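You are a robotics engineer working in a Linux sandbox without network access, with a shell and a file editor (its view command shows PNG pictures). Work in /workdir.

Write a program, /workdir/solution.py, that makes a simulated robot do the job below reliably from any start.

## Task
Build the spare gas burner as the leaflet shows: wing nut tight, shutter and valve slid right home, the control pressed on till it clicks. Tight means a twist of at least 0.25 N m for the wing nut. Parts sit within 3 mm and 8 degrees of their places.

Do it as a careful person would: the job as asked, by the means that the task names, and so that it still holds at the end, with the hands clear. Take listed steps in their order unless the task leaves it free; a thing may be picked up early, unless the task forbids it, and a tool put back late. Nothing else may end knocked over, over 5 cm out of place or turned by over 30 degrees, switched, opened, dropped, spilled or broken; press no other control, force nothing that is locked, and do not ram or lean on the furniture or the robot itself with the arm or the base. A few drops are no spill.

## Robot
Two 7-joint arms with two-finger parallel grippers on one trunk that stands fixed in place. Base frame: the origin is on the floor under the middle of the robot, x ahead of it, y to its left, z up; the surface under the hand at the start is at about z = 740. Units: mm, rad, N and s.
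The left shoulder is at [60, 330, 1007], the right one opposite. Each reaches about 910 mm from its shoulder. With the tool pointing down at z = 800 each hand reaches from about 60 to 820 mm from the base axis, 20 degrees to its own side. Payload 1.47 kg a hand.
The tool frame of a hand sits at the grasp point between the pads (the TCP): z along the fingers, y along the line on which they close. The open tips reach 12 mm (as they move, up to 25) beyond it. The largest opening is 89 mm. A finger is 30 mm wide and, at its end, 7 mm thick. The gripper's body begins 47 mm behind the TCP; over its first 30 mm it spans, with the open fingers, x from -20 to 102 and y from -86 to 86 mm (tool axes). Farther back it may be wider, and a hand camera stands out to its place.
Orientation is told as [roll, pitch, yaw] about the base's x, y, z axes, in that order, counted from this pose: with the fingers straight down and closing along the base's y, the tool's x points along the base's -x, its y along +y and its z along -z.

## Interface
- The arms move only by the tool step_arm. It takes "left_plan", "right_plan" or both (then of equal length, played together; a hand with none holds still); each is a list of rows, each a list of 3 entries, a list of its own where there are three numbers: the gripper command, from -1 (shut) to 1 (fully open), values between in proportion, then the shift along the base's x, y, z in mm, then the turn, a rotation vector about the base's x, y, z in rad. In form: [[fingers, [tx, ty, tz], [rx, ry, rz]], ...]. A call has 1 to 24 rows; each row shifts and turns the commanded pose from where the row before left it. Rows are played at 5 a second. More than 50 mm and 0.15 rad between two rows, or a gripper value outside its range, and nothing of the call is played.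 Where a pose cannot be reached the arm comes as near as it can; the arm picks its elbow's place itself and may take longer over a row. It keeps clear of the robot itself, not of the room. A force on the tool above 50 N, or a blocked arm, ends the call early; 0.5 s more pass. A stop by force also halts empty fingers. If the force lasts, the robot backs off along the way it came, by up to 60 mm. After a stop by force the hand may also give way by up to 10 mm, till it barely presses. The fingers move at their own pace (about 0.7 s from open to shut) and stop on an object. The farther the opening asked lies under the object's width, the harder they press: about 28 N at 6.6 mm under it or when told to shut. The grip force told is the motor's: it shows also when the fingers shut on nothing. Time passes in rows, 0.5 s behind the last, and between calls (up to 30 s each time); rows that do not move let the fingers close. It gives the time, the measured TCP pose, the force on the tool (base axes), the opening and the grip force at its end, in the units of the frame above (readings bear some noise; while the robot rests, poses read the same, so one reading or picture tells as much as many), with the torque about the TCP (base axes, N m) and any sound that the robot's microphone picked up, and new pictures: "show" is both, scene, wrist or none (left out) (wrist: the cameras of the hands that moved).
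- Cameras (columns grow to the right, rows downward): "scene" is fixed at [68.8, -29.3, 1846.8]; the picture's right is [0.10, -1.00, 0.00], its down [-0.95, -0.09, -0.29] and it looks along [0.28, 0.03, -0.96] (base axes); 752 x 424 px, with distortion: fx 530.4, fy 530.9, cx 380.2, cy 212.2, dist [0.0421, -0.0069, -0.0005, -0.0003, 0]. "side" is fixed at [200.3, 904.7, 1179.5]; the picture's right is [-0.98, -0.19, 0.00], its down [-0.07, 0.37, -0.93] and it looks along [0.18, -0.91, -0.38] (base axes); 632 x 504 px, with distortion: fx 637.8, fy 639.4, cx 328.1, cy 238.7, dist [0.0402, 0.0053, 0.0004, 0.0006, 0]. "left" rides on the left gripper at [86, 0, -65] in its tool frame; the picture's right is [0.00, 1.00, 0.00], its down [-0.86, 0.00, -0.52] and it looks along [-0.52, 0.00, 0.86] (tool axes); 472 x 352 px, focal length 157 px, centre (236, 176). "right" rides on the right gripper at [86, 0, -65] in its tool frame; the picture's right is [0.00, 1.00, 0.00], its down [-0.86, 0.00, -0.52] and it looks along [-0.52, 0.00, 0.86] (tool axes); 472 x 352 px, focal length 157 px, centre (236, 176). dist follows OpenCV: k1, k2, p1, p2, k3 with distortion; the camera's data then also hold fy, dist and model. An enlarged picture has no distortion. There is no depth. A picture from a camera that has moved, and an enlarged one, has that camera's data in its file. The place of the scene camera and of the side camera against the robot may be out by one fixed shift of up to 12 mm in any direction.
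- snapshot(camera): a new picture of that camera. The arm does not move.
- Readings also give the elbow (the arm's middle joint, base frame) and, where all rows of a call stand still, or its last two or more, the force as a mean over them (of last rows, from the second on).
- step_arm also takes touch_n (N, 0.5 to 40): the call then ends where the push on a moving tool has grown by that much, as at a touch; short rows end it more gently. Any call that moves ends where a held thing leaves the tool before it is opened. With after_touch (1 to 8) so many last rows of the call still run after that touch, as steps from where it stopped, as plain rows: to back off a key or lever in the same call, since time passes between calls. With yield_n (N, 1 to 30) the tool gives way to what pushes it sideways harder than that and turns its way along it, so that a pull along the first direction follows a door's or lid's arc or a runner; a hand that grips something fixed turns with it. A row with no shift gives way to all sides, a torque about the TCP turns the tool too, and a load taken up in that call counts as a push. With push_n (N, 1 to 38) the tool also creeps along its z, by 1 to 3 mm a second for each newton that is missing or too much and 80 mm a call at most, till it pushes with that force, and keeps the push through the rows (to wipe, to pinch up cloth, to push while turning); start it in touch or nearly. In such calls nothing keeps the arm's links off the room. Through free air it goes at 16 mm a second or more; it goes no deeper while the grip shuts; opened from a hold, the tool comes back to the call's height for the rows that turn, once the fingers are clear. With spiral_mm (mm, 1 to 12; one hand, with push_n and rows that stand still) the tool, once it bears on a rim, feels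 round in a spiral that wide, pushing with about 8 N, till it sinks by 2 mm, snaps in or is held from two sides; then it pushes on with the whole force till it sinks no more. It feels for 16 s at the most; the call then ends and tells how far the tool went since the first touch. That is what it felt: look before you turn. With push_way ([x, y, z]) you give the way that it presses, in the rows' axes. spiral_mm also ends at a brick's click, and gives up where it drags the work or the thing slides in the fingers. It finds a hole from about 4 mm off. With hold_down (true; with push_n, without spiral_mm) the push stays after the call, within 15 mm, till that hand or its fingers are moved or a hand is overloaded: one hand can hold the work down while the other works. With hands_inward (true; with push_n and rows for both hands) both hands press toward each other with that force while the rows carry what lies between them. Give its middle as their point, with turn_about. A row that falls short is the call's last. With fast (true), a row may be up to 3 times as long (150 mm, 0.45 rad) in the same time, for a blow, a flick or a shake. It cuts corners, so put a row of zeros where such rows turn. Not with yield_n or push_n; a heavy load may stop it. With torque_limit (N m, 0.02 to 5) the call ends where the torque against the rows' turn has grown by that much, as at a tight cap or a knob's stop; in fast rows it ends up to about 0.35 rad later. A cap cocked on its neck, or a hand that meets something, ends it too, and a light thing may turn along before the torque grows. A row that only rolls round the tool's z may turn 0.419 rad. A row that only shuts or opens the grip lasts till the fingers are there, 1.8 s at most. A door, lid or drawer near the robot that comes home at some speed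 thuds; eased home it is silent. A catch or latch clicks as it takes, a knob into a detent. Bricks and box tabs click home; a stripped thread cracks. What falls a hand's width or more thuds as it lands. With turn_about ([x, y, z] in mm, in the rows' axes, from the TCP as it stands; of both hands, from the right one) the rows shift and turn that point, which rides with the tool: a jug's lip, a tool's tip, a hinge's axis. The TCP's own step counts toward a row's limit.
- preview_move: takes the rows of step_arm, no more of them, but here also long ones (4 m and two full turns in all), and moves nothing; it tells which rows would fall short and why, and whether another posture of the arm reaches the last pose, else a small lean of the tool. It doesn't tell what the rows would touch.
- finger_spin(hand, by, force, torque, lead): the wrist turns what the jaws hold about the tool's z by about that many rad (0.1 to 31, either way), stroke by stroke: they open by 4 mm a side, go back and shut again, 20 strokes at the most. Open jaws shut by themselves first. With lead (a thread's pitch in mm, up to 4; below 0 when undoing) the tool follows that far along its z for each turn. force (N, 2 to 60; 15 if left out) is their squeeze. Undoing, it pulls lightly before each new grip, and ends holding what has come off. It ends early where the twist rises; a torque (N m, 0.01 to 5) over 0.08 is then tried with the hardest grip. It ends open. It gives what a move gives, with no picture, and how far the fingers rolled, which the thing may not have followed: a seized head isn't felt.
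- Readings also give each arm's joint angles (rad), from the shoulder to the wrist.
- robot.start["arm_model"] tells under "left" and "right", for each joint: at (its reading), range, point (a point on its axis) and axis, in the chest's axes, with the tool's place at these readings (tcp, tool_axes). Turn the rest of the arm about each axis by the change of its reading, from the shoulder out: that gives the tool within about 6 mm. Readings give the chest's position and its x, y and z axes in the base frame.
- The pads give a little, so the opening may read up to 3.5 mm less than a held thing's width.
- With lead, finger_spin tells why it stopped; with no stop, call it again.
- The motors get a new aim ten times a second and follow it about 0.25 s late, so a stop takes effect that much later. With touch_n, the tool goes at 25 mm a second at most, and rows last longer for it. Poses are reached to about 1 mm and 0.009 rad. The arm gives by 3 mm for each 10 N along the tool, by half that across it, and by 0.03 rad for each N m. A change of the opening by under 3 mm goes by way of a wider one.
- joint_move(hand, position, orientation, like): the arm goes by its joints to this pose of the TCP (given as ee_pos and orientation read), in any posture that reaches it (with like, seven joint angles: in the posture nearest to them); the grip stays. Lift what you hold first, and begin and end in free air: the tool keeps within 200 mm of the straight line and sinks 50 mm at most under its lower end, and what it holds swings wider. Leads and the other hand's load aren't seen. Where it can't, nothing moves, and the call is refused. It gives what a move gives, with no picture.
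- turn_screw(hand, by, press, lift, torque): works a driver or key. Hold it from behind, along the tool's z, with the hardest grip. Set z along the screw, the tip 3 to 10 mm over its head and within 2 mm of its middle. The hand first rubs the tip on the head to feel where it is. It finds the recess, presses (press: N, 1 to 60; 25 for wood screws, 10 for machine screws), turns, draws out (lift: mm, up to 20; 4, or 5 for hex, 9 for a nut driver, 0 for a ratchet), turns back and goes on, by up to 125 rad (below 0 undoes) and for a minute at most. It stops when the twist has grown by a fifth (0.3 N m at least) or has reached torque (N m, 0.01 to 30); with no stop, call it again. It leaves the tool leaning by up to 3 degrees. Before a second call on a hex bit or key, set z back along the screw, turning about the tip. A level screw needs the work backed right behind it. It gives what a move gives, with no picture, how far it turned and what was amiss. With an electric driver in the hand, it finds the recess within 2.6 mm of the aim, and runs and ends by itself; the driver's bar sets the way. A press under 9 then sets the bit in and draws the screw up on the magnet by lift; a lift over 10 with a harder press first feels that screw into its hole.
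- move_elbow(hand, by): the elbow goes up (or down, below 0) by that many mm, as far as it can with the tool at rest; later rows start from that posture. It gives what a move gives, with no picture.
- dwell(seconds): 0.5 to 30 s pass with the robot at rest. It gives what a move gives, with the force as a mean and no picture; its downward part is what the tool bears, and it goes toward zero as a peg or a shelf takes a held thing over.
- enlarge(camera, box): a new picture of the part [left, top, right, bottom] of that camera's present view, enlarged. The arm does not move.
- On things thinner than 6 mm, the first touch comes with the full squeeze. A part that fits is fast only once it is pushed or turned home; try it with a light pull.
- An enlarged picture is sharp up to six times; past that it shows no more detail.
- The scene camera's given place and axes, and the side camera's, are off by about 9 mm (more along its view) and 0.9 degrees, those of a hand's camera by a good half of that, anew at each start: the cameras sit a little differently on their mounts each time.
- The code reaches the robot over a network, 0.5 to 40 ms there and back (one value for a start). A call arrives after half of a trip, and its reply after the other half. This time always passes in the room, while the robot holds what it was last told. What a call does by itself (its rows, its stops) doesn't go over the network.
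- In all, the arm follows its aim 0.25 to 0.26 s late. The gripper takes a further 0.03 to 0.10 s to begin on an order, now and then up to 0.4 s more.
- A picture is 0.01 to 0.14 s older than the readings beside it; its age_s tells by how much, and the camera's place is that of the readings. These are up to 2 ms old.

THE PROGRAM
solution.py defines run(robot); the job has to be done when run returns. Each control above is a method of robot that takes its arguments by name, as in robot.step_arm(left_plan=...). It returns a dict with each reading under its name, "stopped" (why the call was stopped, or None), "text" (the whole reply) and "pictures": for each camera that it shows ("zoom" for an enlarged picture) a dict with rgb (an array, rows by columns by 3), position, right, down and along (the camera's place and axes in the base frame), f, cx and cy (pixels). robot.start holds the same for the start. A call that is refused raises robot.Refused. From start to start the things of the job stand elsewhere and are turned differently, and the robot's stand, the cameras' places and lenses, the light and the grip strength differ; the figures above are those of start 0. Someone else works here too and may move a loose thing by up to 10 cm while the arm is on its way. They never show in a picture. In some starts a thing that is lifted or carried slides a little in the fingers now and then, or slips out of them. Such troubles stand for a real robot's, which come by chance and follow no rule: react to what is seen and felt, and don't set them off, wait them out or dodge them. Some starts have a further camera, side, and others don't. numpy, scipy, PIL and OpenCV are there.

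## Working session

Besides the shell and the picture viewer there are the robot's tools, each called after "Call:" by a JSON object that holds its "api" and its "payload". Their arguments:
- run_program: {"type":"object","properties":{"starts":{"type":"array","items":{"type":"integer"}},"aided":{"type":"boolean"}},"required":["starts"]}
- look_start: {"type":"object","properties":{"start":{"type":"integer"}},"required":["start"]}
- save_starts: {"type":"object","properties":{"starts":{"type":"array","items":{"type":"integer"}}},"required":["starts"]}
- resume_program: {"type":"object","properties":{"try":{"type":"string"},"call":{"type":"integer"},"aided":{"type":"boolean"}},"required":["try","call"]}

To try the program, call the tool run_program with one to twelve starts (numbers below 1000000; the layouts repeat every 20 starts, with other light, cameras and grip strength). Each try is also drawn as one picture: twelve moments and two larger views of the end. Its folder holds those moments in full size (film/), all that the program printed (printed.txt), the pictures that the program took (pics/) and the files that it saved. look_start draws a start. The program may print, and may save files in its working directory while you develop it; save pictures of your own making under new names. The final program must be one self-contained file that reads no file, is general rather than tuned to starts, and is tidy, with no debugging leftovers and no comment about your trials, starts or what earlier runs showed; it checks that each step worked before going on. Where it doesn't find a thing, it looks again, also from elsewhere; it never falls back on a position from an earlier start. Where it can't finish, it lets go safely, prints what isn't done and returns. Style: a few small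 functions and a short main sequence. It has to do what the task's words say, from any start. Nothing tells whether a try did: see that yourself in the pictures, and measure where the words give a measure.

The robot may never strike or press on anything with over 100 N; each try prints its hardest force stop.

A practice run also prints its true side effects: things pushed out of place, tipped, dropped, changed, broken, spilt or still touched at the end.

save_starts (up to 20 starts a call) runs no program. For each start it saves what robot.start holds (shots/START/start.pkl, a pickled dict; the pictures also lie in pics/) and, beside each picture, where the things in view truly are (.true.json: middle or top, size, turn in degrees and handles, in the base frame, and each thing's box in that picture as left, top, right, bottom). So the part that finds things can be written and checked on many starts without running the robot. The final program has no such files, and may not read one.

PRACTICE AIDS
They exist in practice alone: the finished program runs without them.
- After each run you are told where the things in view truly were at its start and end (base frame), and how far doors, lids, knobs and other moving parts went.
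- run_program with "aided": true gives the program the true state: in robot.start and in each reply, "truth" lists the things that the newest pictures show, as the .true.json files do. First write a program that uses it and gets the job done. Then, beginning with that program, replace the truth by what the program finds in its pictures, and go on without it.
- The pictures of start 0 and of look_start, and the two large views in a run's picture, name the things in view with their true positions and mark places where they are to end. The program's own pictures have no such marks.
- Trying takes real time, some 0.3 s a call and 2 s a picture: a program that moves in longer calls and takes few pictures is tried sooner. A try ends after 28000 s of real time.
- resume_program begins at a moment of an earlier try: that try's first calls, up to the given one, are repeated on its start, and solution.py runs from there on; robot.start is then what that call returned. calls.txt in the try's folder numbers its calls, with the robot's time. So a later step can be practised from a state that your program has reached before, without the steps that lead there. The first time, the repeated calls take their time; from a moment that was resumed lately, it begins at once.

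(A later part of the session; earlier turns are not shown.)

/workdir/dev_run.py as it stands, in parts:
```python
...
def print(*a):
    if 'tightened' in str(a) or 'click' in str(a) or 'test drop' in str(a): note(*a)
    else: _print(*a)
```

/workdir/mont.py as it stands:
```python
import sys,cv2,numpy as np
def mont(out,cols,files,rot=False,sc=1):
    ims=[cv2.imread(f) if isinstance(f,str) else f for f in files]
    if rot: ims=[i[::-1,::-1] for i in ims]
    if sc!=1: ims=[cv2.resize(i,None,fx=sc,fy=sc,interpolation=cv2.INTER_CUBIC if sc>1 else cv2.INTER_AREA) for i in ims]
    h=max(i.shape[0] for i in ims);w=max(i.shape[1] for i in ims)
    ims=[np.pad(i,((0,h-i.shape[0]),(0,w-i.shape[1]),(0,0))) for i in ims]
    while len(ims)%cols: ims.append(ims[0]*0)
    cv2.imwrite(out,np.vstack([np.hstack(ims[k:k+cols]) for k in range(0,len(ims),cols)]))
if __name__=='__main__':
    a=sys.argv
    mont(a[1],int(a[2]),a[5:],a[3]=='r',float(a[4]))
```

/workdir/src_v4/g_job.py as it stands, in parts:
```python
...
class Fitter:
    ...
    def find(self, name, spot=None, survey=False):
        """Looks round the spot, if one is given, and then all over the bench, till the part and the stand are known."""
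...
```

Call:
{"api": "run_program", "payload": {"starts": [300,301,302,303,304,305,306,307,308,309,310,311]}}

```text
start 300: the program ran to its end; ended at 886 s after 664 calls; force stops 0; side effects: none; picture: runs/026_start300/film.png
truly, at the start (base frame, mm): burner stand middle [488.0, 68.0, 798.0], turned -97.0 degrees; drip pan middle [333.0, -416.0, 747.0], turned 153.0 degrees; burner casting middle [298.0, 102.0, 760.0], turned -90.0 degrees; flame ring middle [521.0, -183.0, 749.0], turned 145.0 degrees; burner cap middle [516.0, -307.0, 747.0], turned -3.0 degrees; wind shield middle [462.0, 398.0, 770.0], turned 168.0 degrees; gas valve middle [311.0, -124.0, 769.0], turned -59.0 degrees; air shutter middle [307.0, -47.0, 761.0], turned -16.0 degrees; pot support middle [312.0, 394.0, 793.0], turned 174.0 degrees; pot support middle [307.0, 350.0, 793.0], turned 174.0 degrees; pot support middle [302.0, 306.0, 793.0], turned 174.0 degrees; pot support middle [297.0, 262.0, 793.0], turned 174.0 degrees; wing nut middle [375.0, -119.0, 749.0], turned -12.0 degrees; gas control middle [265.0, -294.0, 749.0], turned 161.0 degrees; support holder middle [296.0, 329.0, 760.0], turned -96.0 degrees; shutter rest middle [307.0, -47.0, 745.0], turned -106.0 degrees
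truly, at the end (base frame, mm): burner stand middle [488.0, 68.0, 798.0], turned -97.0 degrees; drip pan middle [494.0, 119.0, 787.0], turned 173.0 degrees; burner casting middle [489.0, 71.0, 803.0], turned -97.0 degrees; flame ring middle [496.0, 119.0, 824.0], turned -149.0 degrees; burner cap middle [494.0, 119.0, 840.0], turned 52.0 degrees; wind shield middle [494.0, 119.0, 810.0], turned -97.0 degrees; gas valve middle [476.0, -30.0, 809.0], turned -97.0 degrees; air shutter middle [479.0, -4.0, 808.0], turned 7.0 degrees; pot support middle [427.0, 66.0, 827.0], turned -142.0 degrees; pot support middle [442.0, 186.0, 827.0], turned 128.0 degrees; pot support middle [561.0, 171.0, 827.0], turned 38.0 degrees; pot support middle [547.0, 52.0, 827.0], turned -52.0 degrees; wing nut middle [494.0, 119.0, 856.0], turned 41.0 degrees; gas control middle [476.0, -31.0, 836.0], turned -126.0 degrees; support holder middle [294.0, 329.0, 760.0], turned -96.0 degrees
wing nut: tightened with 0.42 N m
wind shield: it is not where it was seen before
control: heard it click
The burner is built.

start 301: the program ran to its end; ended at 847 s after 651 calls; force stops 0; side effects: none; picture: runs/026_start301/film.png
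truly, at the start (base frame, mm): burner stand middle [623.0, -32.0, 798.0], turned -87.0 degrees; drip pan middle [492.0, -460.0, 747.0], turned -73.0 degrees; burner casting middle [425.0, 7.0, 760.0], turned -90.0 degrees; flame ring middle [606.0, -239.0, 749.0], turned 0.0 degrees; burner cap middle [647.0, -459.0, 747.0], turned -143.0 degrees; wind shield middle [739.0, 269.0, 770.0], turned -35.0 degrees; gas valve middle [468.0, -219.0, 769.0], turned 60.0 degrees; air shutter middle [454.0, -139.0, 761.0], turned 6.0 degrees; pot support middle [469.0, 315.0, 793.0], turned -166.0 degrees; pot support middle [480.0, 272.0, 793.0], turned -166.0 degrees; pot support middle [491.0, 230.0, 793.0], turned -166.0 degrees; pot support middle [502.0, 187.0, 793.0], turned -166.0 degrees; wing nut middle [672.0, -362.0, 749.0], turned -158.0 degrees; gas control middle [412.0, -295.0, 749.0], turned -65.0 degrees; support holder middle [477.0, 249.0, 760.0], turned -76.0 degrees; shutter rest middle [454.0, -139.0, 745.0], turned -84.0 degrees
truly, at the end (base frame, mm): burner stand middle [623.0, -32.0, 798.0], turned -87.0 degrees; drip pan middle [621.0, 19.0, 787.0], turned -72.0 degrees; burner casting middle [623.0, -31.0, 803.0], turned -87.0 degrees; flame ring middle [620.0, 18.0, 824.0], turned 50.0 degrees; burner cap middle [621.0, 18.0, 840.0], turned -65.0 degrees; wind shield middle [620.0, 19.0, 810.0], turned -87.0 degrees; gas valve middle [629.0, -132.0, 809.0], turned -87.0 degrees; air shutter middle [627.0, -106.0, 808.0], turned -122.0 degrees; pot support middle [564.0, -45.0, 827.0], turned -132.0 degrees; pot support middle [557.0, 75.0, 827.0], turned 138.0 degrees; pot support middle [677.0, 81.0, 827.0], turned 48.0 degrees; pot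 support middle [683.0, -38.0, 827.0], turned -42.0 degrees; wing nut middle [620.0, 19.0, 856.0], turned -126.0 degrees; gas control middle [629.0, -132.0, 836.0], turned 1.0 degrees; support holder middle [477.0, 250.0, 760.0], turned -75.0 degrees
wing nut: tightened with 0.45 N m
control: heard it click
The burner is built.

start 302: the program ran to its end; ended at 890 s after 673 calls; force stops 0; side effects: none; picture: runs/026_start302/film.png
truly, at the start (base frame, mm): burner stand middle [489.0, -51.0, 798.0], turned 88.0 degrees; drip pan middle [401.0, -393.0, 747.0], turned 123.0 degrees; burner casting middle [276.0, 68.0, 760.0], turned -63.0 degrees; flame ring middle [658.0, -265.0, 749.0], turned 100.0 degrees; burner cap middle [545.0, -347.0, 747.0], turned -178.0 degrees; wind shield middle [506.0, 390.0, 770.0], turned -143.0 degrees; gas valve middle [334.0, -216.0, 769.0], turned 64.0 degrees; air shutter middle [272.0, -80.0, 761.0], turned 23.0 degrees; pot support middle [325.0, 411.0, 793.0], turned -173.0 degrees; pot support middle [330.0, 367.0, 793.0], turned -173.0 degrees; pot support middle [336.0, 323.0, 793.0], turned -173.0 degrees; pot support middle [341.0, 280.0, 793.0], turned -173.0 degrees; wing nut middle [389.0, -241.0, 749.0], turned -74.0 degrees; gas control middle [274.0, -184.0, 749.0], turned 69.0 degrees; leaflet middle [731.0, 74.0, 873.0], turned -91.0 degrees; shutter rest middle [272.0, -80.0, 745.0], turned -67.0 degrees
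truly, at the end (base frame, mm): burner stand middle [489.0, -51.0, 798.0], turned 88.0 degrees; drip pan middle [488.0, -102.0, 787.0], turned -178.0 degrees; burner casting middle [489.0, -52.0, 803.0], turned 89.0 degrees; flame ring middle [488.0, -101.0, 824.0], turned 146.0 degrees; burner cap middle [488.0, -101.0, 840.0], turned -148.0 degrees; wind shield middle [487.0, -102.0, 810.0], turned 89.0 degrees; gas valve middle [492.0, 49.0, 809.0], turned 88.0 degrees; air shutter middle [491.0, 23.0, 808.0], turned 178.0 degrees; pot support middle [549.0, -43.0, 827.0], turned 43.0 degrees; pot support middle [546.0, -163.0, 827.0], turned -47.0 degrees; pot support middle [426.0, -160.0, 827.0], turned -137.0 degrees; pot support middle [429.0, -40.0, 827.0], turned 133.0 degrees; wing nut middle [488.0, -101.0, 856.0], turned -139.0 degrees; gas control middle [492.0, 49.0, 836.0], turned 117.0 degrees; support holder middle [323.0, 344.0, 760.0], turned -83.0 degrees
wing nut: tightened with 0.45 N m
control: heard it click
control: it does not seem to sit right
The burner is built.

start 303: the program ran to its end; ended at 1024 s after 775 calls; force stops 0; side effects: none; picture: runs/026_start303/film.png
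truly, at the start (base frame, mm): burner stand middle [572.0, -30.0, 798.0], turned -83.0 degrees; drip pan middle [398.0, -365.0, 747.0], turned -86.0 degrees; burner casting middle [391.0, 97.0, 760.0], turned -89.0 degrees; flame ring middle [576.0, -269.0, 749.0], turned 3.0 degrees; burner cap middle [568.0, -403.0, 747.0], turned 82.0 degrees; wind shield middle [614.0, 371.0, 770.0], turned 29.0 degrees; gas valve middle [430.0, -159.0, 769.0], turned -80.0 degrees; air shutter middle [367.0, -43.0, 761.0], turned 9.0 degrees; pot support middle [433.0, 403.0, 793.0], turned 163.0 degrees; pot support middle [420.0, 361.0, 793.0], turned 163.0 degrees; pot support middle [408.0, 319.0, 793.0], turned 163.0 degrees; pot support middle [395.0, 277.0, 793.0], turned 163.0 degrees; wing nut middle [444.0, -256.0, 749.0], turned -167.0 degrees; gas control middle [369.0, -203.0, 749.0], turned -107.0 degrees; shutter rest middle [367.0, -43.0, 745.0], turned -81.0 degrees; support holder middle [406.0, 343.0, 760.0], turned -107.0 degrees
truly, at the end (base frame, mm): burner stand middle [572.0, -30.0, 798.0], turned -83.0 degrees; drip pan middle [566.0, 21.0, 787.0], turned -126.0 degrees; burner casting middle [573.0, -28.0, 803.0], turned -83.0 degrees; flame ring middle [566.0, 20.0, 824.0], turned 59.0 degrees; burner cap middle [567.0, 21.0, 840.0], turned 120.0 degrees; wind shield middle [566.0, 21.0, 810.0], turned -84.0 degrees; gas valve middle [584.0, -128.0, 809.0], turned -83.0 degrees; air shutter middle [581.0, -102.0, 808.0], turned -116.0 degrees; pot support middle [514.0, -46.0, 827.0], turned -128.0 degrees; pot support middle [500.0, 74.0, 827.0], turned 142.0 degrees; pot support middle [619.0, 87.0, 827.0], turned 52.0 degrees; pot support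 middle [633.0, -32.0, 827.0], turned -38.0 degrees; wing nut middle [566.0, 21.0, 856.0], turned -134.0 degrees; gas control middle [584.0, -129.0, 836.0], turned -38.0 degrees; support holder middle [405.0, 343.0, 760.0], turned -107.0 degrees
flame ring: the fingers met something
wing nut: tightened with 0.49 N m
wind shield: it slipped out of the fingers
control: heard it click
The burner is built.

start 304: the program ran to its end; ended at 955 s after 749 calls; force stops 0; side effects: none; picture: runs/026_start304/film.png
truly, at the start (base frame, mm): burner stand middle [551.0, 66.0, 798.0], turned -98.0 degrees; drip pan middle [419.0, -384.0, 747.0], turned 2.0 degrees; burner casting middle [330.0, 120.0, 760.0], turned -91.0 degrees; flame ring middle [598.0, -170.0, 749.0], turned -91.0 degrees; burner cap middle [573.0, -332.0, 747.0], turned 10.0 degrees; wind shield middle [556.0, 373.0, 770.0], turned 38.0 degrees; gas valve middle [405.0, -146.0, 769.0], turned -121.0 degrees; air shutter middle [344.0, -24.0, 761.0], turned -38.0 degrees; pot support middle [335.0, 395.0, 793.0], turned -175.0 degrees; pot support middle [339.0, 352.0, 793.0], turned -175.0 degrees; pot support middle [343.0, 308.0, 793.0], turned -175.0 degrees; pot support middle [346.0, 264.0, 793.0], turned -175.0 degrees; wing nut middle [393.0, -225.0, 749.0], turned 17.0 degrees; gas control middle [339.0, -139.0, 749.0], turned -74.0 degrees; support holder middle [332.0, 329.0, 760.0], turned -85.0 degrees; shutter rest middle [344.0, -24.0, 745.0], turned -128.0 degrees
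truly, at the end (base frame, mm): burner stand middle [551.0, 66.0, 798.0], turned -98.0 degrees; drip pan middle [558.0, 117.0, 787.0], turned 127.0 degrees; burner casting middle [551.0, 68.0, 803.0], turned -98.0 degrees; flame ring middle [559.0, 117.0, 824.0], turned -26.0 degrees; burner cap middle [557.0, 117.0, 840.0], turned 66.0 degrees; wind shield middle [559.0, 117.0, 810.0], turned -98.0 degrees; gas valve middle [538.0, -32.0, 809.0], turned -98.0 degrees; air shutter middle [540.0, -6.0, 808.0], turned -99.0 degrees; pot support middle [491.0, 65.0, 827.0], turned -143.0 degrees; pot support middle [507.0, 184.0, 827.0], turned 127.0 degrees; pot support middle [626.0, 168.0, 827.0], turned 37.0 degrees; pot support middle [609.0, 49.0, 827.0], turned -53.0 degrees; wing nut middle [558.0, 116.0, 856.0], turned 48.0 degrees; gas control middle [538.0, -33.0, 836.0], turned -39.0 degrees; support holder middle [331.0, 328.0, 760.0], turned -86.0 degrees
wing nut: tightened with 0.46 N m
control: heard it click
The burner is built.

start 305: the program ran to its end; ended at 878 s after 636 calls; force stops 0; side effects: none; picture: runs/026_start305/film.png
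truly, at the start (base frame, mm): burner stand middle [474.0, 3.0, 798.0], turned -86.0 degrees; drip pan middle [339.0, -344.0, 747.0], turned 1.0 degrees; burner casting middle [308.0, 75.0, 760.0], turned -91.0 degrees; flame ring middle [547.0, -257.0, 749.0], turned 3.0 degrees; burner cap middle [478.0, -399.0, 747.0], turned 171.0 degrees; wind shield middle [537.0, 381.0, 770.0], turned -105.0 degrees; gas valve middle [356.0, -203.0, 769.0], turned -102.0 degrees; air shutter middle [313.0, -99.0, 761.0], turned -33.0 degrees; pot support middle [295.0, 366.0, 793.0], turned -159.0 degrees; pot support middle [311.0, 325.0, 793.0], turned -159.0 degrees; pot support middle [327.0, 284.0, 793.0], turned -159.0 degrees; pot support middle [342.0, 243.0, 793.0], turned -159.0 degrees; wing nut middle [468.0, -195.0, 749.0], turned 151.0 degrees; gas control middle [276.0, -237.0, 749.0], turned -111.0 degrees; shutter rest middle [313.0, -99.0, 745.0], turned -123.0 degrees; support holder middle [311.0, 301.0, 760.0], turned -69.0 degrees
truly, at the end (base frame, mm): burner stand middle [474.0, 3.0, 798.0], turned -86.0 degrees; drip pan middle [469.0, 54.0, 787.0], turned 15.0 degrees; burner casting middle [473.0, 6.0, 803.0], turned -86.0 degrees; flame ring middle [470.0, 55.0, 824.0], turned 84.0 degrees; burner cap middle [470.0, 55.0, 840.0], turned -123.0 degrees; wind shield middle [470.0, 54.0, 810.0], turned -86.0 degrees; gas valve middle [482.0, -95.0, 809.0], turned -86.0 degrees; air shutter middle [479.0, -69.0, 808.0], turned -176.0 degrees; pot support middle [414.0, -10.0, 827.0], turned -131.0 degrees; pot support middle [405.0, 109.0, 827.0], turned 139.0 degrees; pot support middle [525.0, 118.0, 827.0], turned 49.0 degrees; pot support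 middle [534.0, -1.0, 827.0], turned -41.0 degrees; wing nut middle [470.0, 54.0, 856.0], turned -127.0 degrees; gas control middle [482.0, -96.0, 836.0], turned -42.0 degrees; support holder middle [309.0, 300.0, 760.0], turned -69.0 degrees
wing nut: tightened with 0.40 N m
control: heard it click
pot support 4: it slipped out of the fingers
The burner is built.

start 306: the program ran to its end; ended at 854 s after 665 calls; force stops 0; side effects: none; picture: runs/026_start306/film.png
truly, at the start (base frame, mm): burner stand middle [584.0, -54.0, 798.0], turned -88.0 degrees; drip pan middle [498.0, -359.0, 747.0], turned -97.0 degrees; burner casting middle [415.0, 8.0, 760.0], turned -88.0 degrees; flame ring middle [686.0, -270.0, 749.0], turned 94.0 degrees; burner cap middle [719.0, -468.0, 747.0], turned 8.0 degrees; wind shield middle [660.0, 276.0, 770.0], turned -17.0 degrees; gas valve middle [426.0, -193.0, 769.0], turned -55.0 degrees; air shutter middle [450.0, -120.0, 761.0], turned 0.0 degrees; pot support middle [438.0, 292.0, 793.0], turned -175.0 degrees; pot support middle [442.0, 248.0, 793.0], turned -175.0 degrees; pot support middle [445.0, 204.0, 793.0], turned -175.0 degrees; pot support middle [449.0, 161.0, 793.0], turned -175.0 degrees; wing nut middle [730.0, -173.0, 749.0], turned 63.0 degrees; gas control middle [388.0, -270.0, 749.0], turned 92.0 degrees; shutter rest middle [450.0, -120.0, 745.0], turned -90.0 degrees; support holder middle [435.0, 226.0, 760.0], turned -85.0 degrees
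truly, at the end (base frame, mm): burner stand middle [584.0, -54.0, 798.0], turned -88.0 degrees; drip pan middle [582.0, -2.0, 787.0], turned -110.0 degrees; burner casting middle [584.0, -51.0, 803.0], turned -88.0 degrees; flame ring middle [583.0, -2.0, 824.0], turned 125.0 degrees; burner cap middle [582.0, -3.0, 840.0], turned 47.0 degrees; wind shield middle [583.0, -2.0, 810.0], turned -88.0 degrees; gas valve middle [588.0, -153.0, 809.0], turned -88.0 degrees; air shutter middle [587.0, -126.0, 808.0], turned 1.0 degrees; pot support middle [525.0, -65.0, 827.0], turned -133.0 degrees; pot support middle [521.0, 55.0, 827.0], turned 137.0 degrees; pot support middle [641.0, 59.0, 827.0], turned 47.0 degrees; pot support middle [645.0, -61.0, 828.0], turned -43.0 degrees; wing nut middle [582.0, -3.0, 856.0], turned 49.0 degrees; gas control middle [588.0, -153.0, 836.0], turned 149.0 degrees; support holder middle [433.0, 227.0, 760.0], turned -86.0 degrees
wing nut: tightened with 0.47 N m
control: heard it click
The burner is built.

start 307: the program ran to its end; ended at 913 s after 716 calls; force stops 0; side effects: none; picture: runs/026_start307/film.png
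truly, at the start (base frame, mm): burner stand middle [553.0, -89.0, 798.0], turned -86.0 degrees; drip pan middle [418.0, -506.0, 747.0], turned -81.0 degrees; burner casting middle [339.0, 57.0, 760.0], turned 62.0 degrees; flame ring middle [648.0, -367.0, 749.0], turned -161.0 degrees; burner cap middle [525.0, -341.0, 747.0], turned 123.0 degrees; wind shield middle [557.0, 303.0, 770.0], turned -112.0 degrees; gas valve middle [406.0, -210.0, 769.0], turned 77.0 degrees; air shutter middle [336.0, -168.0, 761.0], turned -22.0 degrees; pot support middle [383.0, 331.0, 793.0], turned 173.0 degrees; pot support middle [378.0, 287.0, 793.0], turned 173.0 degrees; pot support middle [372.0, 244.0, 793.0], turned 173.0 degrees; pot support middle [367.0, 200.0, 793.0], turned 173.0 degrees; wing nut middle [397.0, -357.0, 749.0], turned -102.0 degrees; gas control middle [400.0, -281.0, 749.0], turned -33.0 degrees; support holder middle [366.0, 267.0, 760.0], turned -97.0 degrees; shutter rest middle [336.0, -168.0, 745.0], turned -112.0 degrees
truly, at the end (base frame, mm): burner stand middle [553.0, -89.0, 798.0], turned -86.0 degrees; drip pan middle [548.0, -39.0, 787.0], turned -72.0 degrees; burner casting middle [552.0, -86.0, 803.0], turned -86.0 degrees; flame ring middle [548.0, -37.0, 824.0], turned -115.0 degrees; burner cap middle [548.0, -38.0, 840.0], turned 164.0 degrees; wind shield middle [548.0, -40.0, 810.0], turned -86.0 degrees; gas valve middle [561.0, -188.0, 809.0], turned -86.0 degrees; air shutter middle [557.0, -161.0, 808.0], turned -47.0 degrees; pot support middle [494.0, -103.0, 827.0], turned -131.0 degrees; pot support middle [484.0, 16.0, 827.0], turned 139.0 degrees; pot support middle [604.0, 26.0, 827.0], turned 49.0 degrees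; pot support middle [613.0, -94.0, 827.0], turned -41.0 degrees; wing nut middle [549.0, -38.0, 856.0], turned -120.0 degrees; gas control middle [561.0, -188.0, 836.0], turned 52.0 degrees; support holder middle [363.0, 267.0, 760.0], turned -96.0 degrees
wing nut: tightened with 0.43 N m
control: heard it click
The burner is built.

start 308: the program ran to its end; ended at 817 s after 594 calls; force stops 0; side effects: none; picture: runs/026_start308/film.png
truly, at the start (base frame, mm): burner stand middle [537.0, 40.0, 798.0], turned -90.0 degrees; drip pan middle [389.0, -273.0, 747.0], turned -92.0 degrees; burner casting middle [361.0, 116.0, 760.0], turned 74.0 degrees; flame ring middle [646.0, -278.0, 749.0], turned 177.0 degrees; burner cap middle [525.0, -293.0, 747.0], turned 114.0 degrees; wind shield middle [574.0, 311.0, 770.0], turned -116.0 degrees; gas valve middle [370.0, -155.0, 769.0], turned 33.0 degrees; air shutter middle [388.0, -25.0, 761.0], turned -17.0 degrees; pot support middle [417.0, 471.0, 793.0], turned 153.0 degrees; pot support middle [398.0, 432.0, 793.0], turned 153.0 degrees; pot support middle [378.0, 392.0, 793.0], turned 153.0 degrees; pot support middle [358.0, 353.0, 793.0], turned 153.0 degrees; wing nut middle [510.0, -149.0, 749.0], turned -56.0 degrees; gas control middle [290.0, -255.0, 749.0], turned -16.0 degrees; support holder middle [380.0, 416.0, 760.0], turned -117.0 degrees; shutter rest middle [388.0, -25.0, 745.0], turned -107.0 degrees
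truly, at the end (base frame, mm): burner stand middle [537.0, 40.0, 798.0], turned -90.0 degrees; drip pan middle [537.0, 91.0, 787.0], turned -154.0 degrees; burner casting middle [537.0, 43.0, 803.0], turned -90.0 degrees; flame ring middle [537.0, 92.0, 824.0], turned -104.0 degrees; burner cap middle [537.0, 92.0, 840.0], turned 149.0 degrees; wind shield middle [536.0, 91.0, 810.0], turned -90.0 degrees; gas valve middle [538.0, -59.0, 809.0], turned -91.0 degrees; air shutter middle [538.0, -32.0, 808.0], turned -126.0 degrees; pot support middle [477.0, 31.0, 828.0], turned -135.0 degrees; pot support middle [477.0, 151.0, 827.0], turned 135.0 degrees; pot support middle [597.0, 151.0, 827.0], turned 45.0 degrees; pot support middle [597.0, 31.0, 827.0], turned -45.0 degrees; wing nut middle [537.0, 91.0, 856.0], turned 42.0 degrees; gas control middle [538.0, -60.0, 836.0], turned 46.0 degrees; support holder middle [380.0, 415.0, 760.0], turned -117.0 degrees
wing nut: tightened with 0.43 N m
control: heard it click
The burner is built.

start 309: the program ran to its end; ended at 848 s after 613 calls; force stops 0; side effects: none; picture: runs/026_start309/film.png
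truly, at the start (base frame, mm): burner stand middle [503.0, 32.0, 798.0], turned -86.0 degrees; drip pan middle [338.0, -300.0, 747.0], turned 72.0 degrees; burner casting middle [260.0, 170.0, 760.0], turned -106.0 degrees; flame ring middle [509.0, -182.0, 749.0], turned -84.0 degrees; burner cap middle [533.0, -303.0, 747.0], turned 75.0 degrees; wind shield middle [576.0, 328.0, 770.0], turned -19.0 degrees; gas valve middle [295.0, -91.0, 769.0], turned 38.0 degrees; air shutter middle [289.0, 39.0, 761.0], turned -2.0 degrees; pot support middle [290.0, 437.0, 793.0], turned -159.0 degrees; pot support middle [306.0, 396.0, 793.0], turned -159.0 degrees; pot support middle [322.0, 355.0, 793.0], turned -159.0 degrees; pot support middle [338.0, 314.0, 793.0], turned -159.0 degrees; wing nut middle [346.0, -173.0, 749.0], turned -81.0 degrees; gas control middle [278.0, -180.0, 749.0], turned -25.0 degrees; shutter rest middle [289.0, 39.0, 745.0], turned -92.0 degrees; support holder middle [306.0, 372.0, 760.0], turned -69.0 degrees
truly, at the end (base frame, mm): burner stand middle [503.0, 32.0, 798.0], turned -86.0 degrees; drip pan middle [500.0, 82.0, 787.0], turned 76.0 degrees; burner casting middle [504.0, 34.0, 803.0], turned -86.0 degrees; flame ring middle [500.0, 83.0, 824.0], turned -28.0 degrees; burner cap middle [500.0, 83.0, 840.0], turned 83.0 degrees; wind shield middle [500.0, 83.0, 810.0], turned -86.0 degrees; gas valve middle [510.0, -67.0, 809.0], turned -86.0 degrees; air shutter middle [509.0, -41.0, 808.0], turned 1.0 degrees; pot support middle [444.0, 18.0, 827.0], turned -131.0 degrees; pot support middle [435.0, 138.0, 827.0], turned 139.0 degrees; pot support middle [555.0, 146.0, 827.0], turned 49.0 degrees; pot support middle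 [564.0, 27.0, 827.0], turned -41.0 degrees; wing nut middle [500.0, 82.0, 856.0], turned -144.0 degrees; gas control middle [510.0, -68.0, 836.0], turned 34.0 degrees; support holder middle [304.0, 371.0, 760.0], turned -70.0 degrees
wing nut: tightened with 0.45 N m
control: heard it click
The burner is built.

start 310: the program ran to its end; ended at 1136 s after 867 calls; force stops 0; side effects: none; picture: runs/026_start310/film.png
truly, at the start (base frame, mm): burner stand middle [502.0, 69.0, 798.0], turned -90.0 degrees; drip pan middle [318.0, -400.0, 747.0], turned -3.0 degrees; burner casting middle [315.0, 219.0, 760.0], turned -110.0 degrees; flame ring middle [561.0, -208.0, 749.0], turned -68.0 degrees; burner cap middle [468.0, -359.0, 747.0], turned -19.0 degrees; wind shield middle [538.0, 366.0, 770.0], turned -89.0 degrees; gas valve middle [350.0, -113.0, 769.0], turned 159.0 degrees; air shutter middle [274.0, -6.0, 761.0], turned 1.0 degrees; pot support middle [385.0, 477.0, 793.0], turned 152.0 degrees; pot support middle [364.0, 438.0, 793.0], turned 152.0 degrees; pot support middle [344.0, 399.0, 793.0], turned 152.0 degrees; pot support middle [324.0, 360.0, 793.0], turned 152.0 degrees; wing nut middle [348.0, -175.0, 749.0], turned 84.0 degrees; gas control middle [410.0, -259.0, 749.0], turned -110.0 degrees; shutter rest middle [274.0, -6.0, 745.0], turned -89.0 degrees; support holder middle [347.0, 423.0, 760.0], turned -118.0 degrees
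truly, at the end (base frame, mm): burner stand middle [502.0, 69.0, 798.0], turned -90.0 degrees; drip pan middle [501.0, 121.0, 787.0], turned 10.0 degrees; burner casting middle [502.0, 71.0, 803.0], turned -90.0 degrees; flame ring middle [502.0, 121.0, 824.0], turned 33.0 degrees; burner cap middle [503.0, 120.0, 840.0], turned 10.0 degrees; wind shield middle [502.0, 120.0, 810.0], turned -90.0 degrees; gas valve middle [501.0, -30.0, 809.0], turned -90.0 degrees; air shutter middle [502.0, -4.0, 808.0], turned -110.0 degrees; pot support middle [442.0, 60.0, 827.0], turned -135.0 degrees; pot support middle [442.0, 180.0, 827.0], turned 135.0 degrees; pot support middle [562.0, 180.0, 827.0], turned 45.0 degrees; pot support middle [561.0, 60.0, 827.0], turned -45.0 degrees; wing nut middle [502.0, 120.0, 856.0], turned 47.0 degrees; gas control middle [501.0, -30.0, 836.0], turned -129.0 degrees; support holder middle [345.0, 423.0, 760.0], turned -118.0 degrees
wing nut: tightened with 0.49 N m
control: it slipped out of the fingers
control: heard it click
control: it does not seem to sit right
pot support 1: it slipped out of the fingers
The burner is built.

start 311: the program ran to its end; ended at 894 s after 699 calls; force stops 0; side effects: none; picture: runs/026_start311/film.png
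truly, at the start (base frame, mm): burner stand middle [486.0, -14.0, 798.0], turned -97.0 degrees; drip pan middle [463.0, -408.0, 747.0], turned -119.0 degrees; burner casting middle [307.0, 128.0, 760.0], turned -86.0 degrees; flame ring middle [574.0, -256.0, 749.0], turned -79.0 degrees; burner cap middle [606.0, -443.0, 747.0], turned 89.0 degrees; wind shield middle [579.0, 358.0, 770.0], turned 93.0 degrees; gas valve middle [267.0, -149.0, 769.0], turned 114.0 degrees; air shutter middle [301.0, -70.0, 761.0], turned -4.0 degrees; pot support middle [368.0, 422.0, 793.0], turned -163.0 degrees; pot support middle [381.0, 380.0, 793.0], turned -163.0 degrees; pot support middle [394.0, 338.0, 793.0], turned -163.0 degrees; pot support middle [407.0, 295.0, 793.0], turned -163.0 degrees; wing nut middle [480.0, -266.0, 749.0], turned 98.0 degrees; gas control middle [328.0, -252.0, 749.0], turned -25.0 degrees; shutter rest middle [301.0, -70.0, 745.0], turned -94.0 degrees; support holder middle [379.0, 356.0, 760.0], turned -73.0 degrees
truly, at the end (base frame, mm): burner stand middle [486.0, -13.0, 798.0], turned -97.0 degrees; drip pan middle [493.0, 38.0, 787.0], turned -39.0 degrees; burner casting middle [487.0, -11.0, 803.0], turned -97.0 degrees; flame ring middle [493.0, 38.0, 824.0], turned -53.0 degrees; burner cap middle [493.0, 37.0, 840.0], turned 142.0 degrees; wind shield middle [492.0, 37.0, 810.0], turned -97.0 degrees; gas valve middle [475.0, -112.0, 809.0], turned -97.0 degrees; air shutter middle [478.0, -86.0, 808.0], turned -8.0 degrees; pot support middle [426.0, -16.0, 827.0], turned -142.0 degrees; pot support middle [440.0, 103.0, 827.0], turned 128.0 degrees; pot support middle [559.0, 89.0, 827.0], turned 38.0 degrees; pot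 support middle [545.0, -30.0, 827.0], turned -52.0 degrees; wing nut middle [492.0, 37.0, 856.0], turned 45.0 degrees; gas control middle [475.0, -113.0, 836.0], turned 35.0 degrees; support holder middle [376.0, 356.0, 760.0], turned -73.0 degrees
wing nut: tightened with 0.45 N m
control: heard it click
The burner is built.
```

View /workdir/runs/026_start310/film.png

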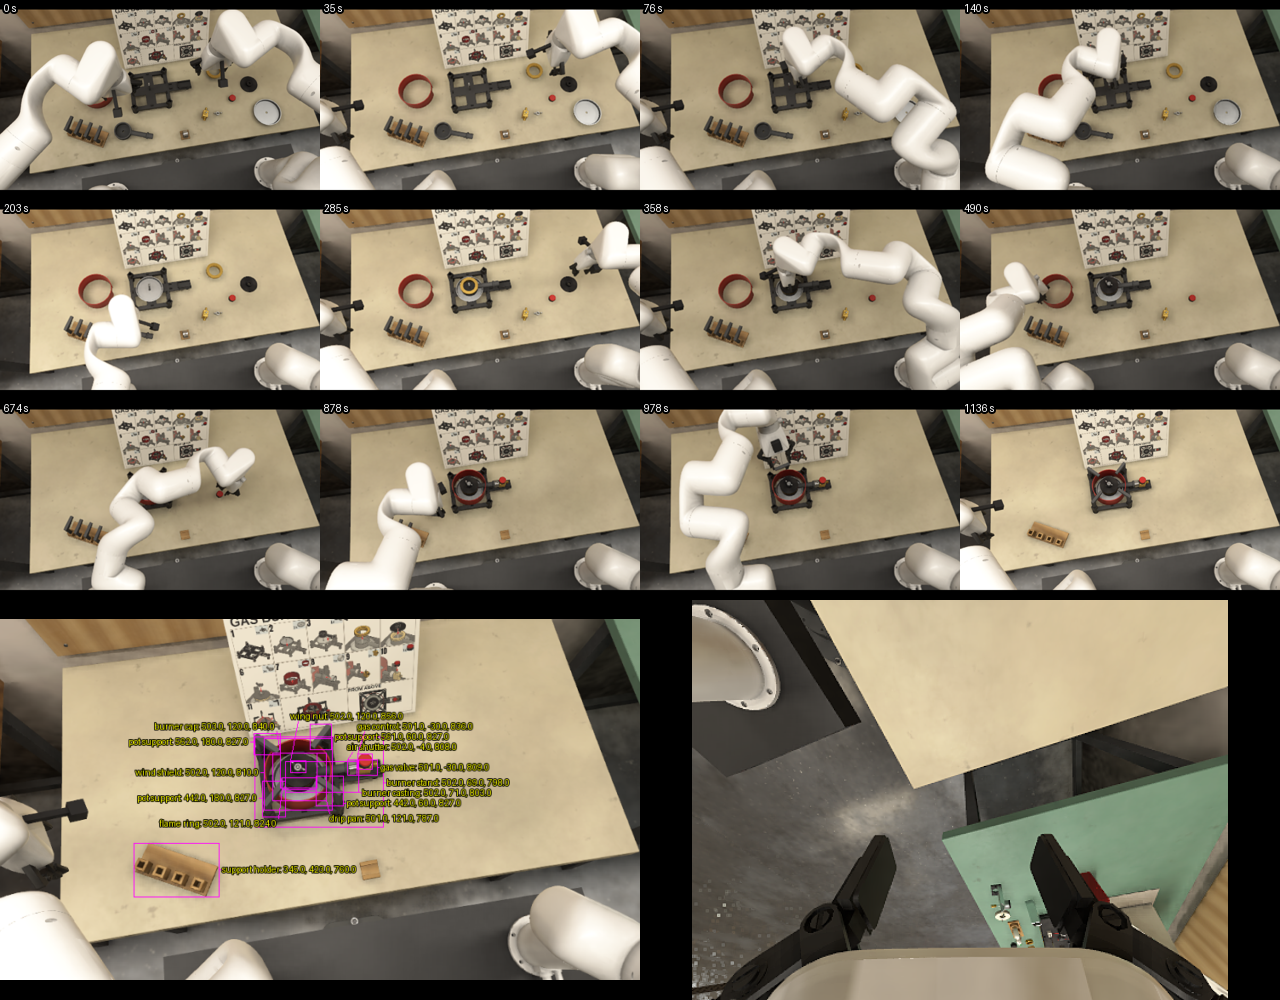

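```bash
cd /workdir; ls runs/026_start310 runs/026_start310/film; ls runs/026_start310/pics | wc -l; df -h . | tail -1; cat t_i.py off.py dev_log.py dev_run.py
```

```text
runs/026_start310:
calls.txt
film
film.png
pics
printed.txt
solution.py

runs/026_start310/film:
00_0s.png
01_35s.png
02_76s.png
03_140s.png
04_203s.png
05_285s.png
06_358s.png
07_490s.png
08_674s.png
09_878s.png
10_978s.png
11_1136s.png
480
/dev/vda        252G  9.8G   72G  12% /
# replay take_stock calls with a wanted part
from off import *
import off,re
for run in sys.argv[2:]:
    d='runs/'+run;n=0
    for s in pickle.load(open(d+'/stock.pkl','rb')):
        poses,riders,hints,ids,area,wanted=pickle.loads(s)
        if wanted and re.search(sys.argv[1],wanted) and n<int(os.environ.get('N',1)):
            n+=1;V,_=load(d,ids);sc=Scene();sc.poses,sc.riders,sc.hints=poses,riders,hints
            off.note=lambda *a:a[0]=='locate' and print(run[-3:],a[1],'%.2f %.2f'%a[2:4],a[4].round(),a[5].round(1),a[6])
            sc.take_stock([V[i] for i in ids],area,wanted)
import os
os.environ['OMP_NUM_THREADS']=os.environ['OPENBLAS_NUM_THREADS']='1'
import glob,pickle,json,sys,time
from types import SimpleNamespace as NS
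from mont import mont
for f in sorted(glob.glob('/workdir/src/*.py')): exec(open(f).read())
np.set_printoptions(legacy='1.25',suppress=True,linewidth=170,precision=3)
def load(d,only=None):
    L=pickle.load(open(d+'/log.pkl','rb'));arms={n:NS(name=n,mount=np.eye(4),bench_colour=None) for n in('left','right')};V=[]
    for i,l in enumerate(L):
        if only is not None and i not in only: V.append(None);continue
        a=arms[l['name']];a.pose=l['pose'];a.opening=l['opening'];a.bracket=l['bracket'] if 'bracket' in l else getattr(a,'bracket',inverse(l['pose'])@camera_pose(l['picture']));p=dict(l['picture']);p['rgb']=cv2.imdecode(p['rgb'],1);v=View(p,a);v.rgb=p['rgb'];v.no=i;V.append(v)
    for l in L: arms[l['name']].mount=l.get('mount',np.eye(4))
    return V,arms
def draw(v,things,im=None):
    im=v.rgb[:,:,::-1].copy() if im is None else im
    for sh,pose in things:
        i=sh.visible_edges(carry(inverse(pose),v.camera[:3,3]))[0]
        for q in v.project(carry(pose,sh.points[i])): cv2.circle(im,tuple((np.clip(q,-999,9999)*16).astype(int)),10,(0,255,0),-1,cv2.LINE_AA,4)
    return im
def truth(n):
    T={}
    for f in glob.glob(f'/workdir/shots/{n%20}/pics/*.true.json'):
        for t in json.load(open(f))['things']: T[t['name']]=t
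    out={}
    for k,nm,dx,dy in[('stand','burner stand',-51,0),('drip pan',)*2+(0,0),('casting','burner casting',-48.4,0),('flame ring',)*2+(0,0),('cap','burner cap',0,0),('wing nut',)*2+(0,0),('wind shield',)*2+(0,0),('shutter on rest','shutter rest',0,0),('valve','gas valve',0,0),('control','gas control',0,0),('full holder','support holder',20,-90)]:
        if nm in T: t=T[nm];out[k]=shift(*t['centre'][:2],740)@turn(z=np.radians(t['yaw']+dy))@shift(dx)
    return out
def note(*a): pass


import pickle, time, traceback
CUR=[''];LOG=[];NOTES=[];TXT=[];ROBOT=[]
_vi=View.__init__
def _vinit(self,picture,arm):
    _vi(self,picture,arm)
    p=dict(picture);p['rgb']=cv2.imencode('.png',np.asarray(p['rgb']))[1]
    self.no=len(LOG);LOG.append(dict(picture=p,name=arm.name,pose=arm.pose,opening=arm.opening,mount=arm.mount,bracket=arm.bracket))
View.__init__=_vinit
np.set_printoptions(legacy='1.25',suppress=True,linewidth=170,precision=3)
def _f(x):
    if isinstance(x,np.ndarray) and x.shape==(6,): return '[%.1f %.1f %.1f | %.1f %.1f %.1f]'%(*x[:3],*np.degrees(x[3:]))
    if isinstance(x,np.ndarray) and x.shape==(3,): return '[%.1f %.1f %.1f]'%tuple(x)
    if isinstance(x,float): return '%.2f'%x
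    return str(x)
CALLS=[0,0];T0=time.time()
def note(*a):
    if a[0]=='fit':
        _,name,pose,score,views,old=a;NOTES.append((name,pose,score,[v.no for v in views],old))
        a=('  fit',name,[v.no for v in views],float(score),pose[:3,3],'moved',step_between(old,pose))
    TXT.append(f'{CALLS[0]} {CALLS[1]:.1f} '+' '.join(map(_f,a)))
class Spy:
    def __init__(s,r): s.r=r;s.truth={}
    def __getattr__(s,k):
        v=getattr(s.r,k)
        if k in('start','Refused'): return v
        def call(**kw):
            CALLS[0]+=1;out=v(**kw)
            if 'truth' in out: s.truth=out['truth']
            snd=[l for l in out.get('text','').split('\n') if 'sound' in l.lower() or 'heard' in l.lower()]
            if snd: note('   SOUND',snd)
            if 'time' in out: CALLS[1]=out['time']
            if out.get('stopped'):
                note('   stop:',out['stopped'][:110])
                if 'left the tool' in out['stopped']:
                    h='left' if 'left hand' in out['stopped'] else 'right'
                    CALLS[0]+=2;s.r.dwell(seconds=1.5);o=s.r.snapshot(camera=h);cv2.imwrite(f'drop{CALLS[0]}.png',o['pictures'][h]['rgb'][:,:,::-1])
                    note('DROP at',out[h+'_ee_pos'],out[h+'_width'],o[h+'_width'] if h+'_width' in o else '',[(t['name'],t['centre'],t['tilt']) for t in o.get('truth',[]) if CUR[0].rstrip(' 1234') in t['name']])
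            return out
        return call
def dump():
    pickle.dump(LOG,open('log.pkl','wb'));pickle.dump(NOTES,open('notes.pkl','wb'));open('notes.txt','w').write('\n'.join(TXT)+'\n')
    print('calls',CALLS[0],'real',round(time.time()-T0),'cpu',round(time.process_time()))
def tr_note(robot,tag,cam):
    note(tag,[(t['centre'],t['yaw'],t['tilt']) for t in robot.snapshot(camera=cam).get('truth',[]) if t['name'].endswith(CUR[0].rstrip(' 1234')) and t['centre'][2] not in(793,827)])
def run(robot):
    robot=Spy(robot);S={};rng=np.random.default_rng(int(np.asarray(robot.start['pictures']['scene']['rgb']).sum()) if not RESUME else 0)
    todrop=set(DROPS);mv=Arm.move
    def move(arm,*goals,**o):
        if CUR[0] in todrop and arm.holding and len(goals)>3:
            todrop.discard(CUR[0]);k=int(rng.uniform(*SPAN)*len(goals))+1
            steps=[step_between(a,b) for leg in itertools.pairwise([arm.pose,*goals[:k+2]]) for a,b in itertools.pairwise(arm.path(*leg))]
            if len(steps)>6: arm.play(steps[:-6]);steps=steps[-6:]
            g=min(2*(arm.opening+12)/OPEN-1,1)
            arm.readings.update(robot.step_arm(**{arm.name+'_plan':[[g if i>=len(steps)-3 else -1,s[:3].tolist(),s[3:].tolist()] for i,s in enumerate(steps)]}))
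            arm.play([STILL]*4,arm.opening);arm.asked=0;arm.readings[arm.name+'_width']=1.0
            tr_note(robot,'TESTDROP '+CUR[0]+' '+_f(arm.pose[:3,3]),arm.name);raise Setback('test drop')
        return mv(arm,*goals,**o)
    Arm.move=move
    try:
        work=Fitter(robot);first=0;sc=work.scene
        if RESUME:
            first,sc.poses,sc.riders,mounts=pickle.loads(RESUME)
            for a,m in zip(work.arms,mounts): a.mount,a.bracket=m;a.asked=a.opening
        else: work.get_ready()
        for i,step in list(enumerate(STEPS))[first:LAST]:
            S[i]=(CALLS[0],pickle.dumps((i,sc.poses,sc.riders,[(a.mount,a.bracket) for a in work.arms])))
            CUR[0]=step.name
            try: work.mount(step)
            except Defeat as e:
                print('FAILED',e);note('FAILED',e)
                if i in (0,1,2,3,7) or not DROPS: break
        work.finish()
    except Exception: print(traceback.format_exc()[-300:]);note(traceback.format_exc())
    dump();pickle.dump(S,open('states.pkl','wb'));pickle.dump(STOCK,open('stock.pkl','wb'))
STOCK=[];_ts=Scene.take_stock
def _take(self,views,area=WORK_AREA,wanted=None):
    STOCK.append(pickle.dumps((self.poses,self.riders,self.hints,[v.no for v in views],None if area is WORK_AREA else area,wanted)));_ts(self,views,area,wanted)
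Scene.take_stock=_take
_print=print
def print(*a):
    if 'tightened' in str(a) or 'click' in str(a) or 'test drop' in str(a): note(*a)
    else: _print(*a)
```

```bash
cd /workdir; for f in runs/0[12]*/notes.txt; do if grep -q "DROP at" $f; then python - $f <<'P'
import sys
L=open(sys.argv[1]).read().split('\n');g=p=None
for l in L:
    w=l.split()
    if len(w)<3: continue
    if w[2]=='grip': g=float(w[1])
    if w[2]=='plan': p=' '.join(w[3:6])
    if w[2]=='fit': fit=l[l.find('] ')+2:l.find('moved')]
    if w[2]=='DROP': print(sys.argv[1][5:17],p,'dt %.1f'%(float(w[1])-g),'from',fit,'at',' '.join(w[4:7]))
P
fi; done
```

```text
018_start103 pot support 1 dt 2.3 from 0.90 [407.4 412.5 747.5]  at [434.1, 403.1, 876.7]
018_start109 wind shield left dt 4.6 from 0.87 [575.7 327.8 741.1]  at [502.8, 296.8, 913.4]
018_start109 pot support 1 dt 2.5 from 0.93 [264.3 427.8 747.9]  at [291.0, 436.9, 882.3]
019_start104 control right 0 dt 4.6 from 0.98 [338.7 -138.9 740.0]  at [459.6, -75.0, 874.4]
019_start104 pot support 2 dt 2.0 from 0.87 [315.0 306.0 748.0]  at [342.7, 308.7, 875.7]
019_start111 drip pan right dt 4.3 from 0.90 [462.8 -407.0 740.0]  at [454.6, -331.0, 828.5]
019_start112 pot support 4 dt 2.7 from 0.93 [305.2 249.9 748.0]  at [333.3, 246.3, 887.1]
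019_start114 casting left 1 dt 4.4 from 0.82 [305.4 166.1 740.0]  at [406.4, 74.5, 872.5]
019_start114 casting left 1 dt 3.8 from 0.83 [310.0 152.2 739.8]  at [323.8, 97.4, 853.2]
019_start115 valve left 3 dt 8.3 from 0.73 [471.9 -344.7 751.8]  at [528.7, -190.0, 880.2]
019_start119 pot support 3 dt 2.2 from 0.91 [444.2 401.2 748.0]  at [471.1, 413.4, 881.3]
021_start111 pot support 4 dt 2.2 from 0.92 [342.3 413.2 748.0]  at [371.0, 420.3, 880.1]
021_start130 pot support 2 dt 2.7 from 0.92 [319.5 411.9 748.0]  at [343.8, 398.7, 886.4]
021_start133 wind shield left dt 50.1 from 0.57 [494.1 4.1 800.2]  at [568.1, 34.4, 876.2]
021_start133 pot support 4 dt 2.4 from 0.91 [323.7 440.6 748.0]  at [354.2, 440.9, 885.5]
021_start137 pot support 1 dt 3.2 from 0.93 [355.9 260.0 748.0]  at [383.7, 263.7, 885.2]
021_start138 valve right 1 dt 4.7 from 0.86 [346.7 -90.3 740.0]  at [451.0, -70.7, 843.1]
021_start138 control right 2 dt 7.4 from 0.89 [595.9 -20.0 756.9]  at [507.3, -194.7, 833.4]
022_start145 wing nut right dt 394.4 from 0.83 [471.0 -148.4 753.4]  at [481.2, -125.9, 820.6]
022_start145 control right 0 dt 4.6 from 0.90 [474.7 -256.3 742.0]  at [479.1, -178.1, 873.0]
022_start152 control right 1 dt 5.9 from 0.90 [461.2 -277.9 756.6]  at [454.2, -244.7, 819.9]
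023_start204 casting left 1 dt 4.9 from 0.80 [331.3 168.8 740.0]  at [455.7, 81.9, 877.2]
023_start205 wind shield left dt 63.3 from 0.63 [477.2 33.7 810.5]  at [450.0, 101.9, 874.7]
023_start210 cap right 0 dt 5.9 from 0.87 [468.1 -358.5 740.0]  at [489.7, -51.4, 876.6]
024_start205 control right 2 dt 5.6 from 0.82 [280.4 -331.9 759.1]  at [397.1, -282.8, 808.4]
024_start213 pot support 4 dt 6.6 from 0.93 [324.4 440.0 748.0]  at [475.6, 217.0, 925.6]
024_start215 cap right 0 dt 4.8 from 0.89 [551.3 -510.8 740.0]  at [549.4, -301.2, 840.4]
024_start215 control right 0 dt 4.0 from 0.82 [359.0 -259.2 741.3]  at [358.3, -262.0, 797.4]
024_start217 flame ring right dt 5.3 from 0.95 [664.9 -260.5 740.0]  at [593.9, -93.2, 864.6]
024_start217 control right 0 dt 5.6 from 0.96 [415.5 -347.7 740.0]  at [536.5, -126.8, 887.0]
024_start218 pot support 2 dt 2.1 from 0.86 [340.7 360.1 748.0]  at [368.8, 361.8, 877.1]
024_start225 valve right 0 dt 5.2 from 0.85 [355.7 -204.4 740.0]  at [482.0, -118.3, 907.5]
```

```bash
cd /workdir; cat sv.py ed.py n.sh; for s in 160 162 163 166 171 174; do echo == $s; grep -m1 -A14 "TESTDROP casting" runs/025_start$s/notes.txt | grep -E "TESTDROP|locate" | cut -c1-200; done
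```

```text
# usage: sv.py run cols scale view...
from off import *
d='runs/'+sys.argv[1];cols=int(sys.argv[2]);sc=float(sys.argv[3]);ids=[int(a) for a in sys.argv[4:]]
V,_=load(d,[abs(i) for i in ids]);N=pickle.load(open(d+'/notes.pkl','rb'));ims=[]
for i in ids:
    v=V[abs(i)];th={n[0]:n[1] for n in N if i in n[3]}
    im=draw(v,[(kind(k).shape,p) for k,p in th.items()]);cv2.putText(im,str(i),(5,20),0,.6,(255,0,0),2);ims.append(im)
mont('/tmp/m.png',cols,ims,False,sc)
def sub(f,a,b):
    f='/workdir/'+f;s=open(f).read();assert s.count(a)==1,(f,a,s.count(a));open(f,'w').write(s.replace(a,b))
def between(f,a,z,b):
    f='/workdir/'+f;s=open(f).read();i=s.index(a);j=s.index(z,i) if z else len(s);open(f,'w').write(s[:i]+b+s[j:])
# n.sh run from to
grep -v "      err\|stop: stopped in row.*\(as much as was asked\|amount asked\)\|fit stand\|unsettled" runs/$1/notes.txt | awk "/$2/{f=1} f; /$3/{if(f)exit}" | cut -d' ' -f1,3- | sed 's/  */ /g' | cut -c1-${4:-130}
== 160
206 285.7 TESTDROP casting [440.4 69.0 905.3] [([364.0, 66.0, 768.0], -107.0, 65)]
224 308.4 locate casting 0.61 0.35 [360.8 67.7 764.2] [-0.2 0.3 0.9] 29
== 162
190 280.5 TESTDROP casting [467.7 -34.4 905.0] [([438.0, -30.0, 801.0], 62.0, 4)]
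213 315.1 locate casting 0.42 0.30 [406.8 -121.4 785.1] [-0.2 -0.2 1.0] 27
213 315.1 locate wing nut 0.45 0.24 [435.2 -17.7 749.3] [-0.0 -0.0 1.0] 27
== 163
201 295.2 TESTDROP casting [533.2 -9.6 905.6] [([448.0, -4.0, 767.0], -90.0, 62)]
219 318.9 locate casting 0.59 0.33 [444.8 -3.7 763.6] [-0.2 0.2 1.0] 27
219 318.9 locate wing nut 0.49 0.21 [485.6 71.4 749.3] [0.0 0.0 1.0] 27
== 166
177 255.4 TESTDROP casting [534.2 -42.6 906.1] [([394.0, -33.0, 760.0], -108.0, 179)]
195 277.9 locate casting 0.61 0.48 [393.9 -33.9 749.6] [0.0 0.0 1.0] 27
195 277.9 locate shutter rest 0.80 0.63 [403.6 -132.7 758.8] [-0.0 -0.0 1.0] 27
== 171
190 275.4 TESTDROP casting [484.7 -21.0 904.6] [([448.0, 23.0, 803.0], -105.0, 19)]
209 299.9 locate casting 0.70 0.26 [479.7 -13.7 900.7] [0.2 0.0 1.0] 27
209 299.9 locate wing nut 0.35 0.18 [578.4 121.9 749.3] [0.0 0.0 1.0] 27
== 174
199 285.5 TESTDROP casting [458.7 53.2 904.1] [([312.0, 45.0, 760.0], -74.0, 179)]
217 308.7 locate casting 0.70 0.47 [311.4 44.8 749.5] [0.0 0.0 1.0] 27
217 308.7 locate control 0.31 0.29 [329.4 -23.5 749.0] [-0.0 -0.0 1.0] 27
```

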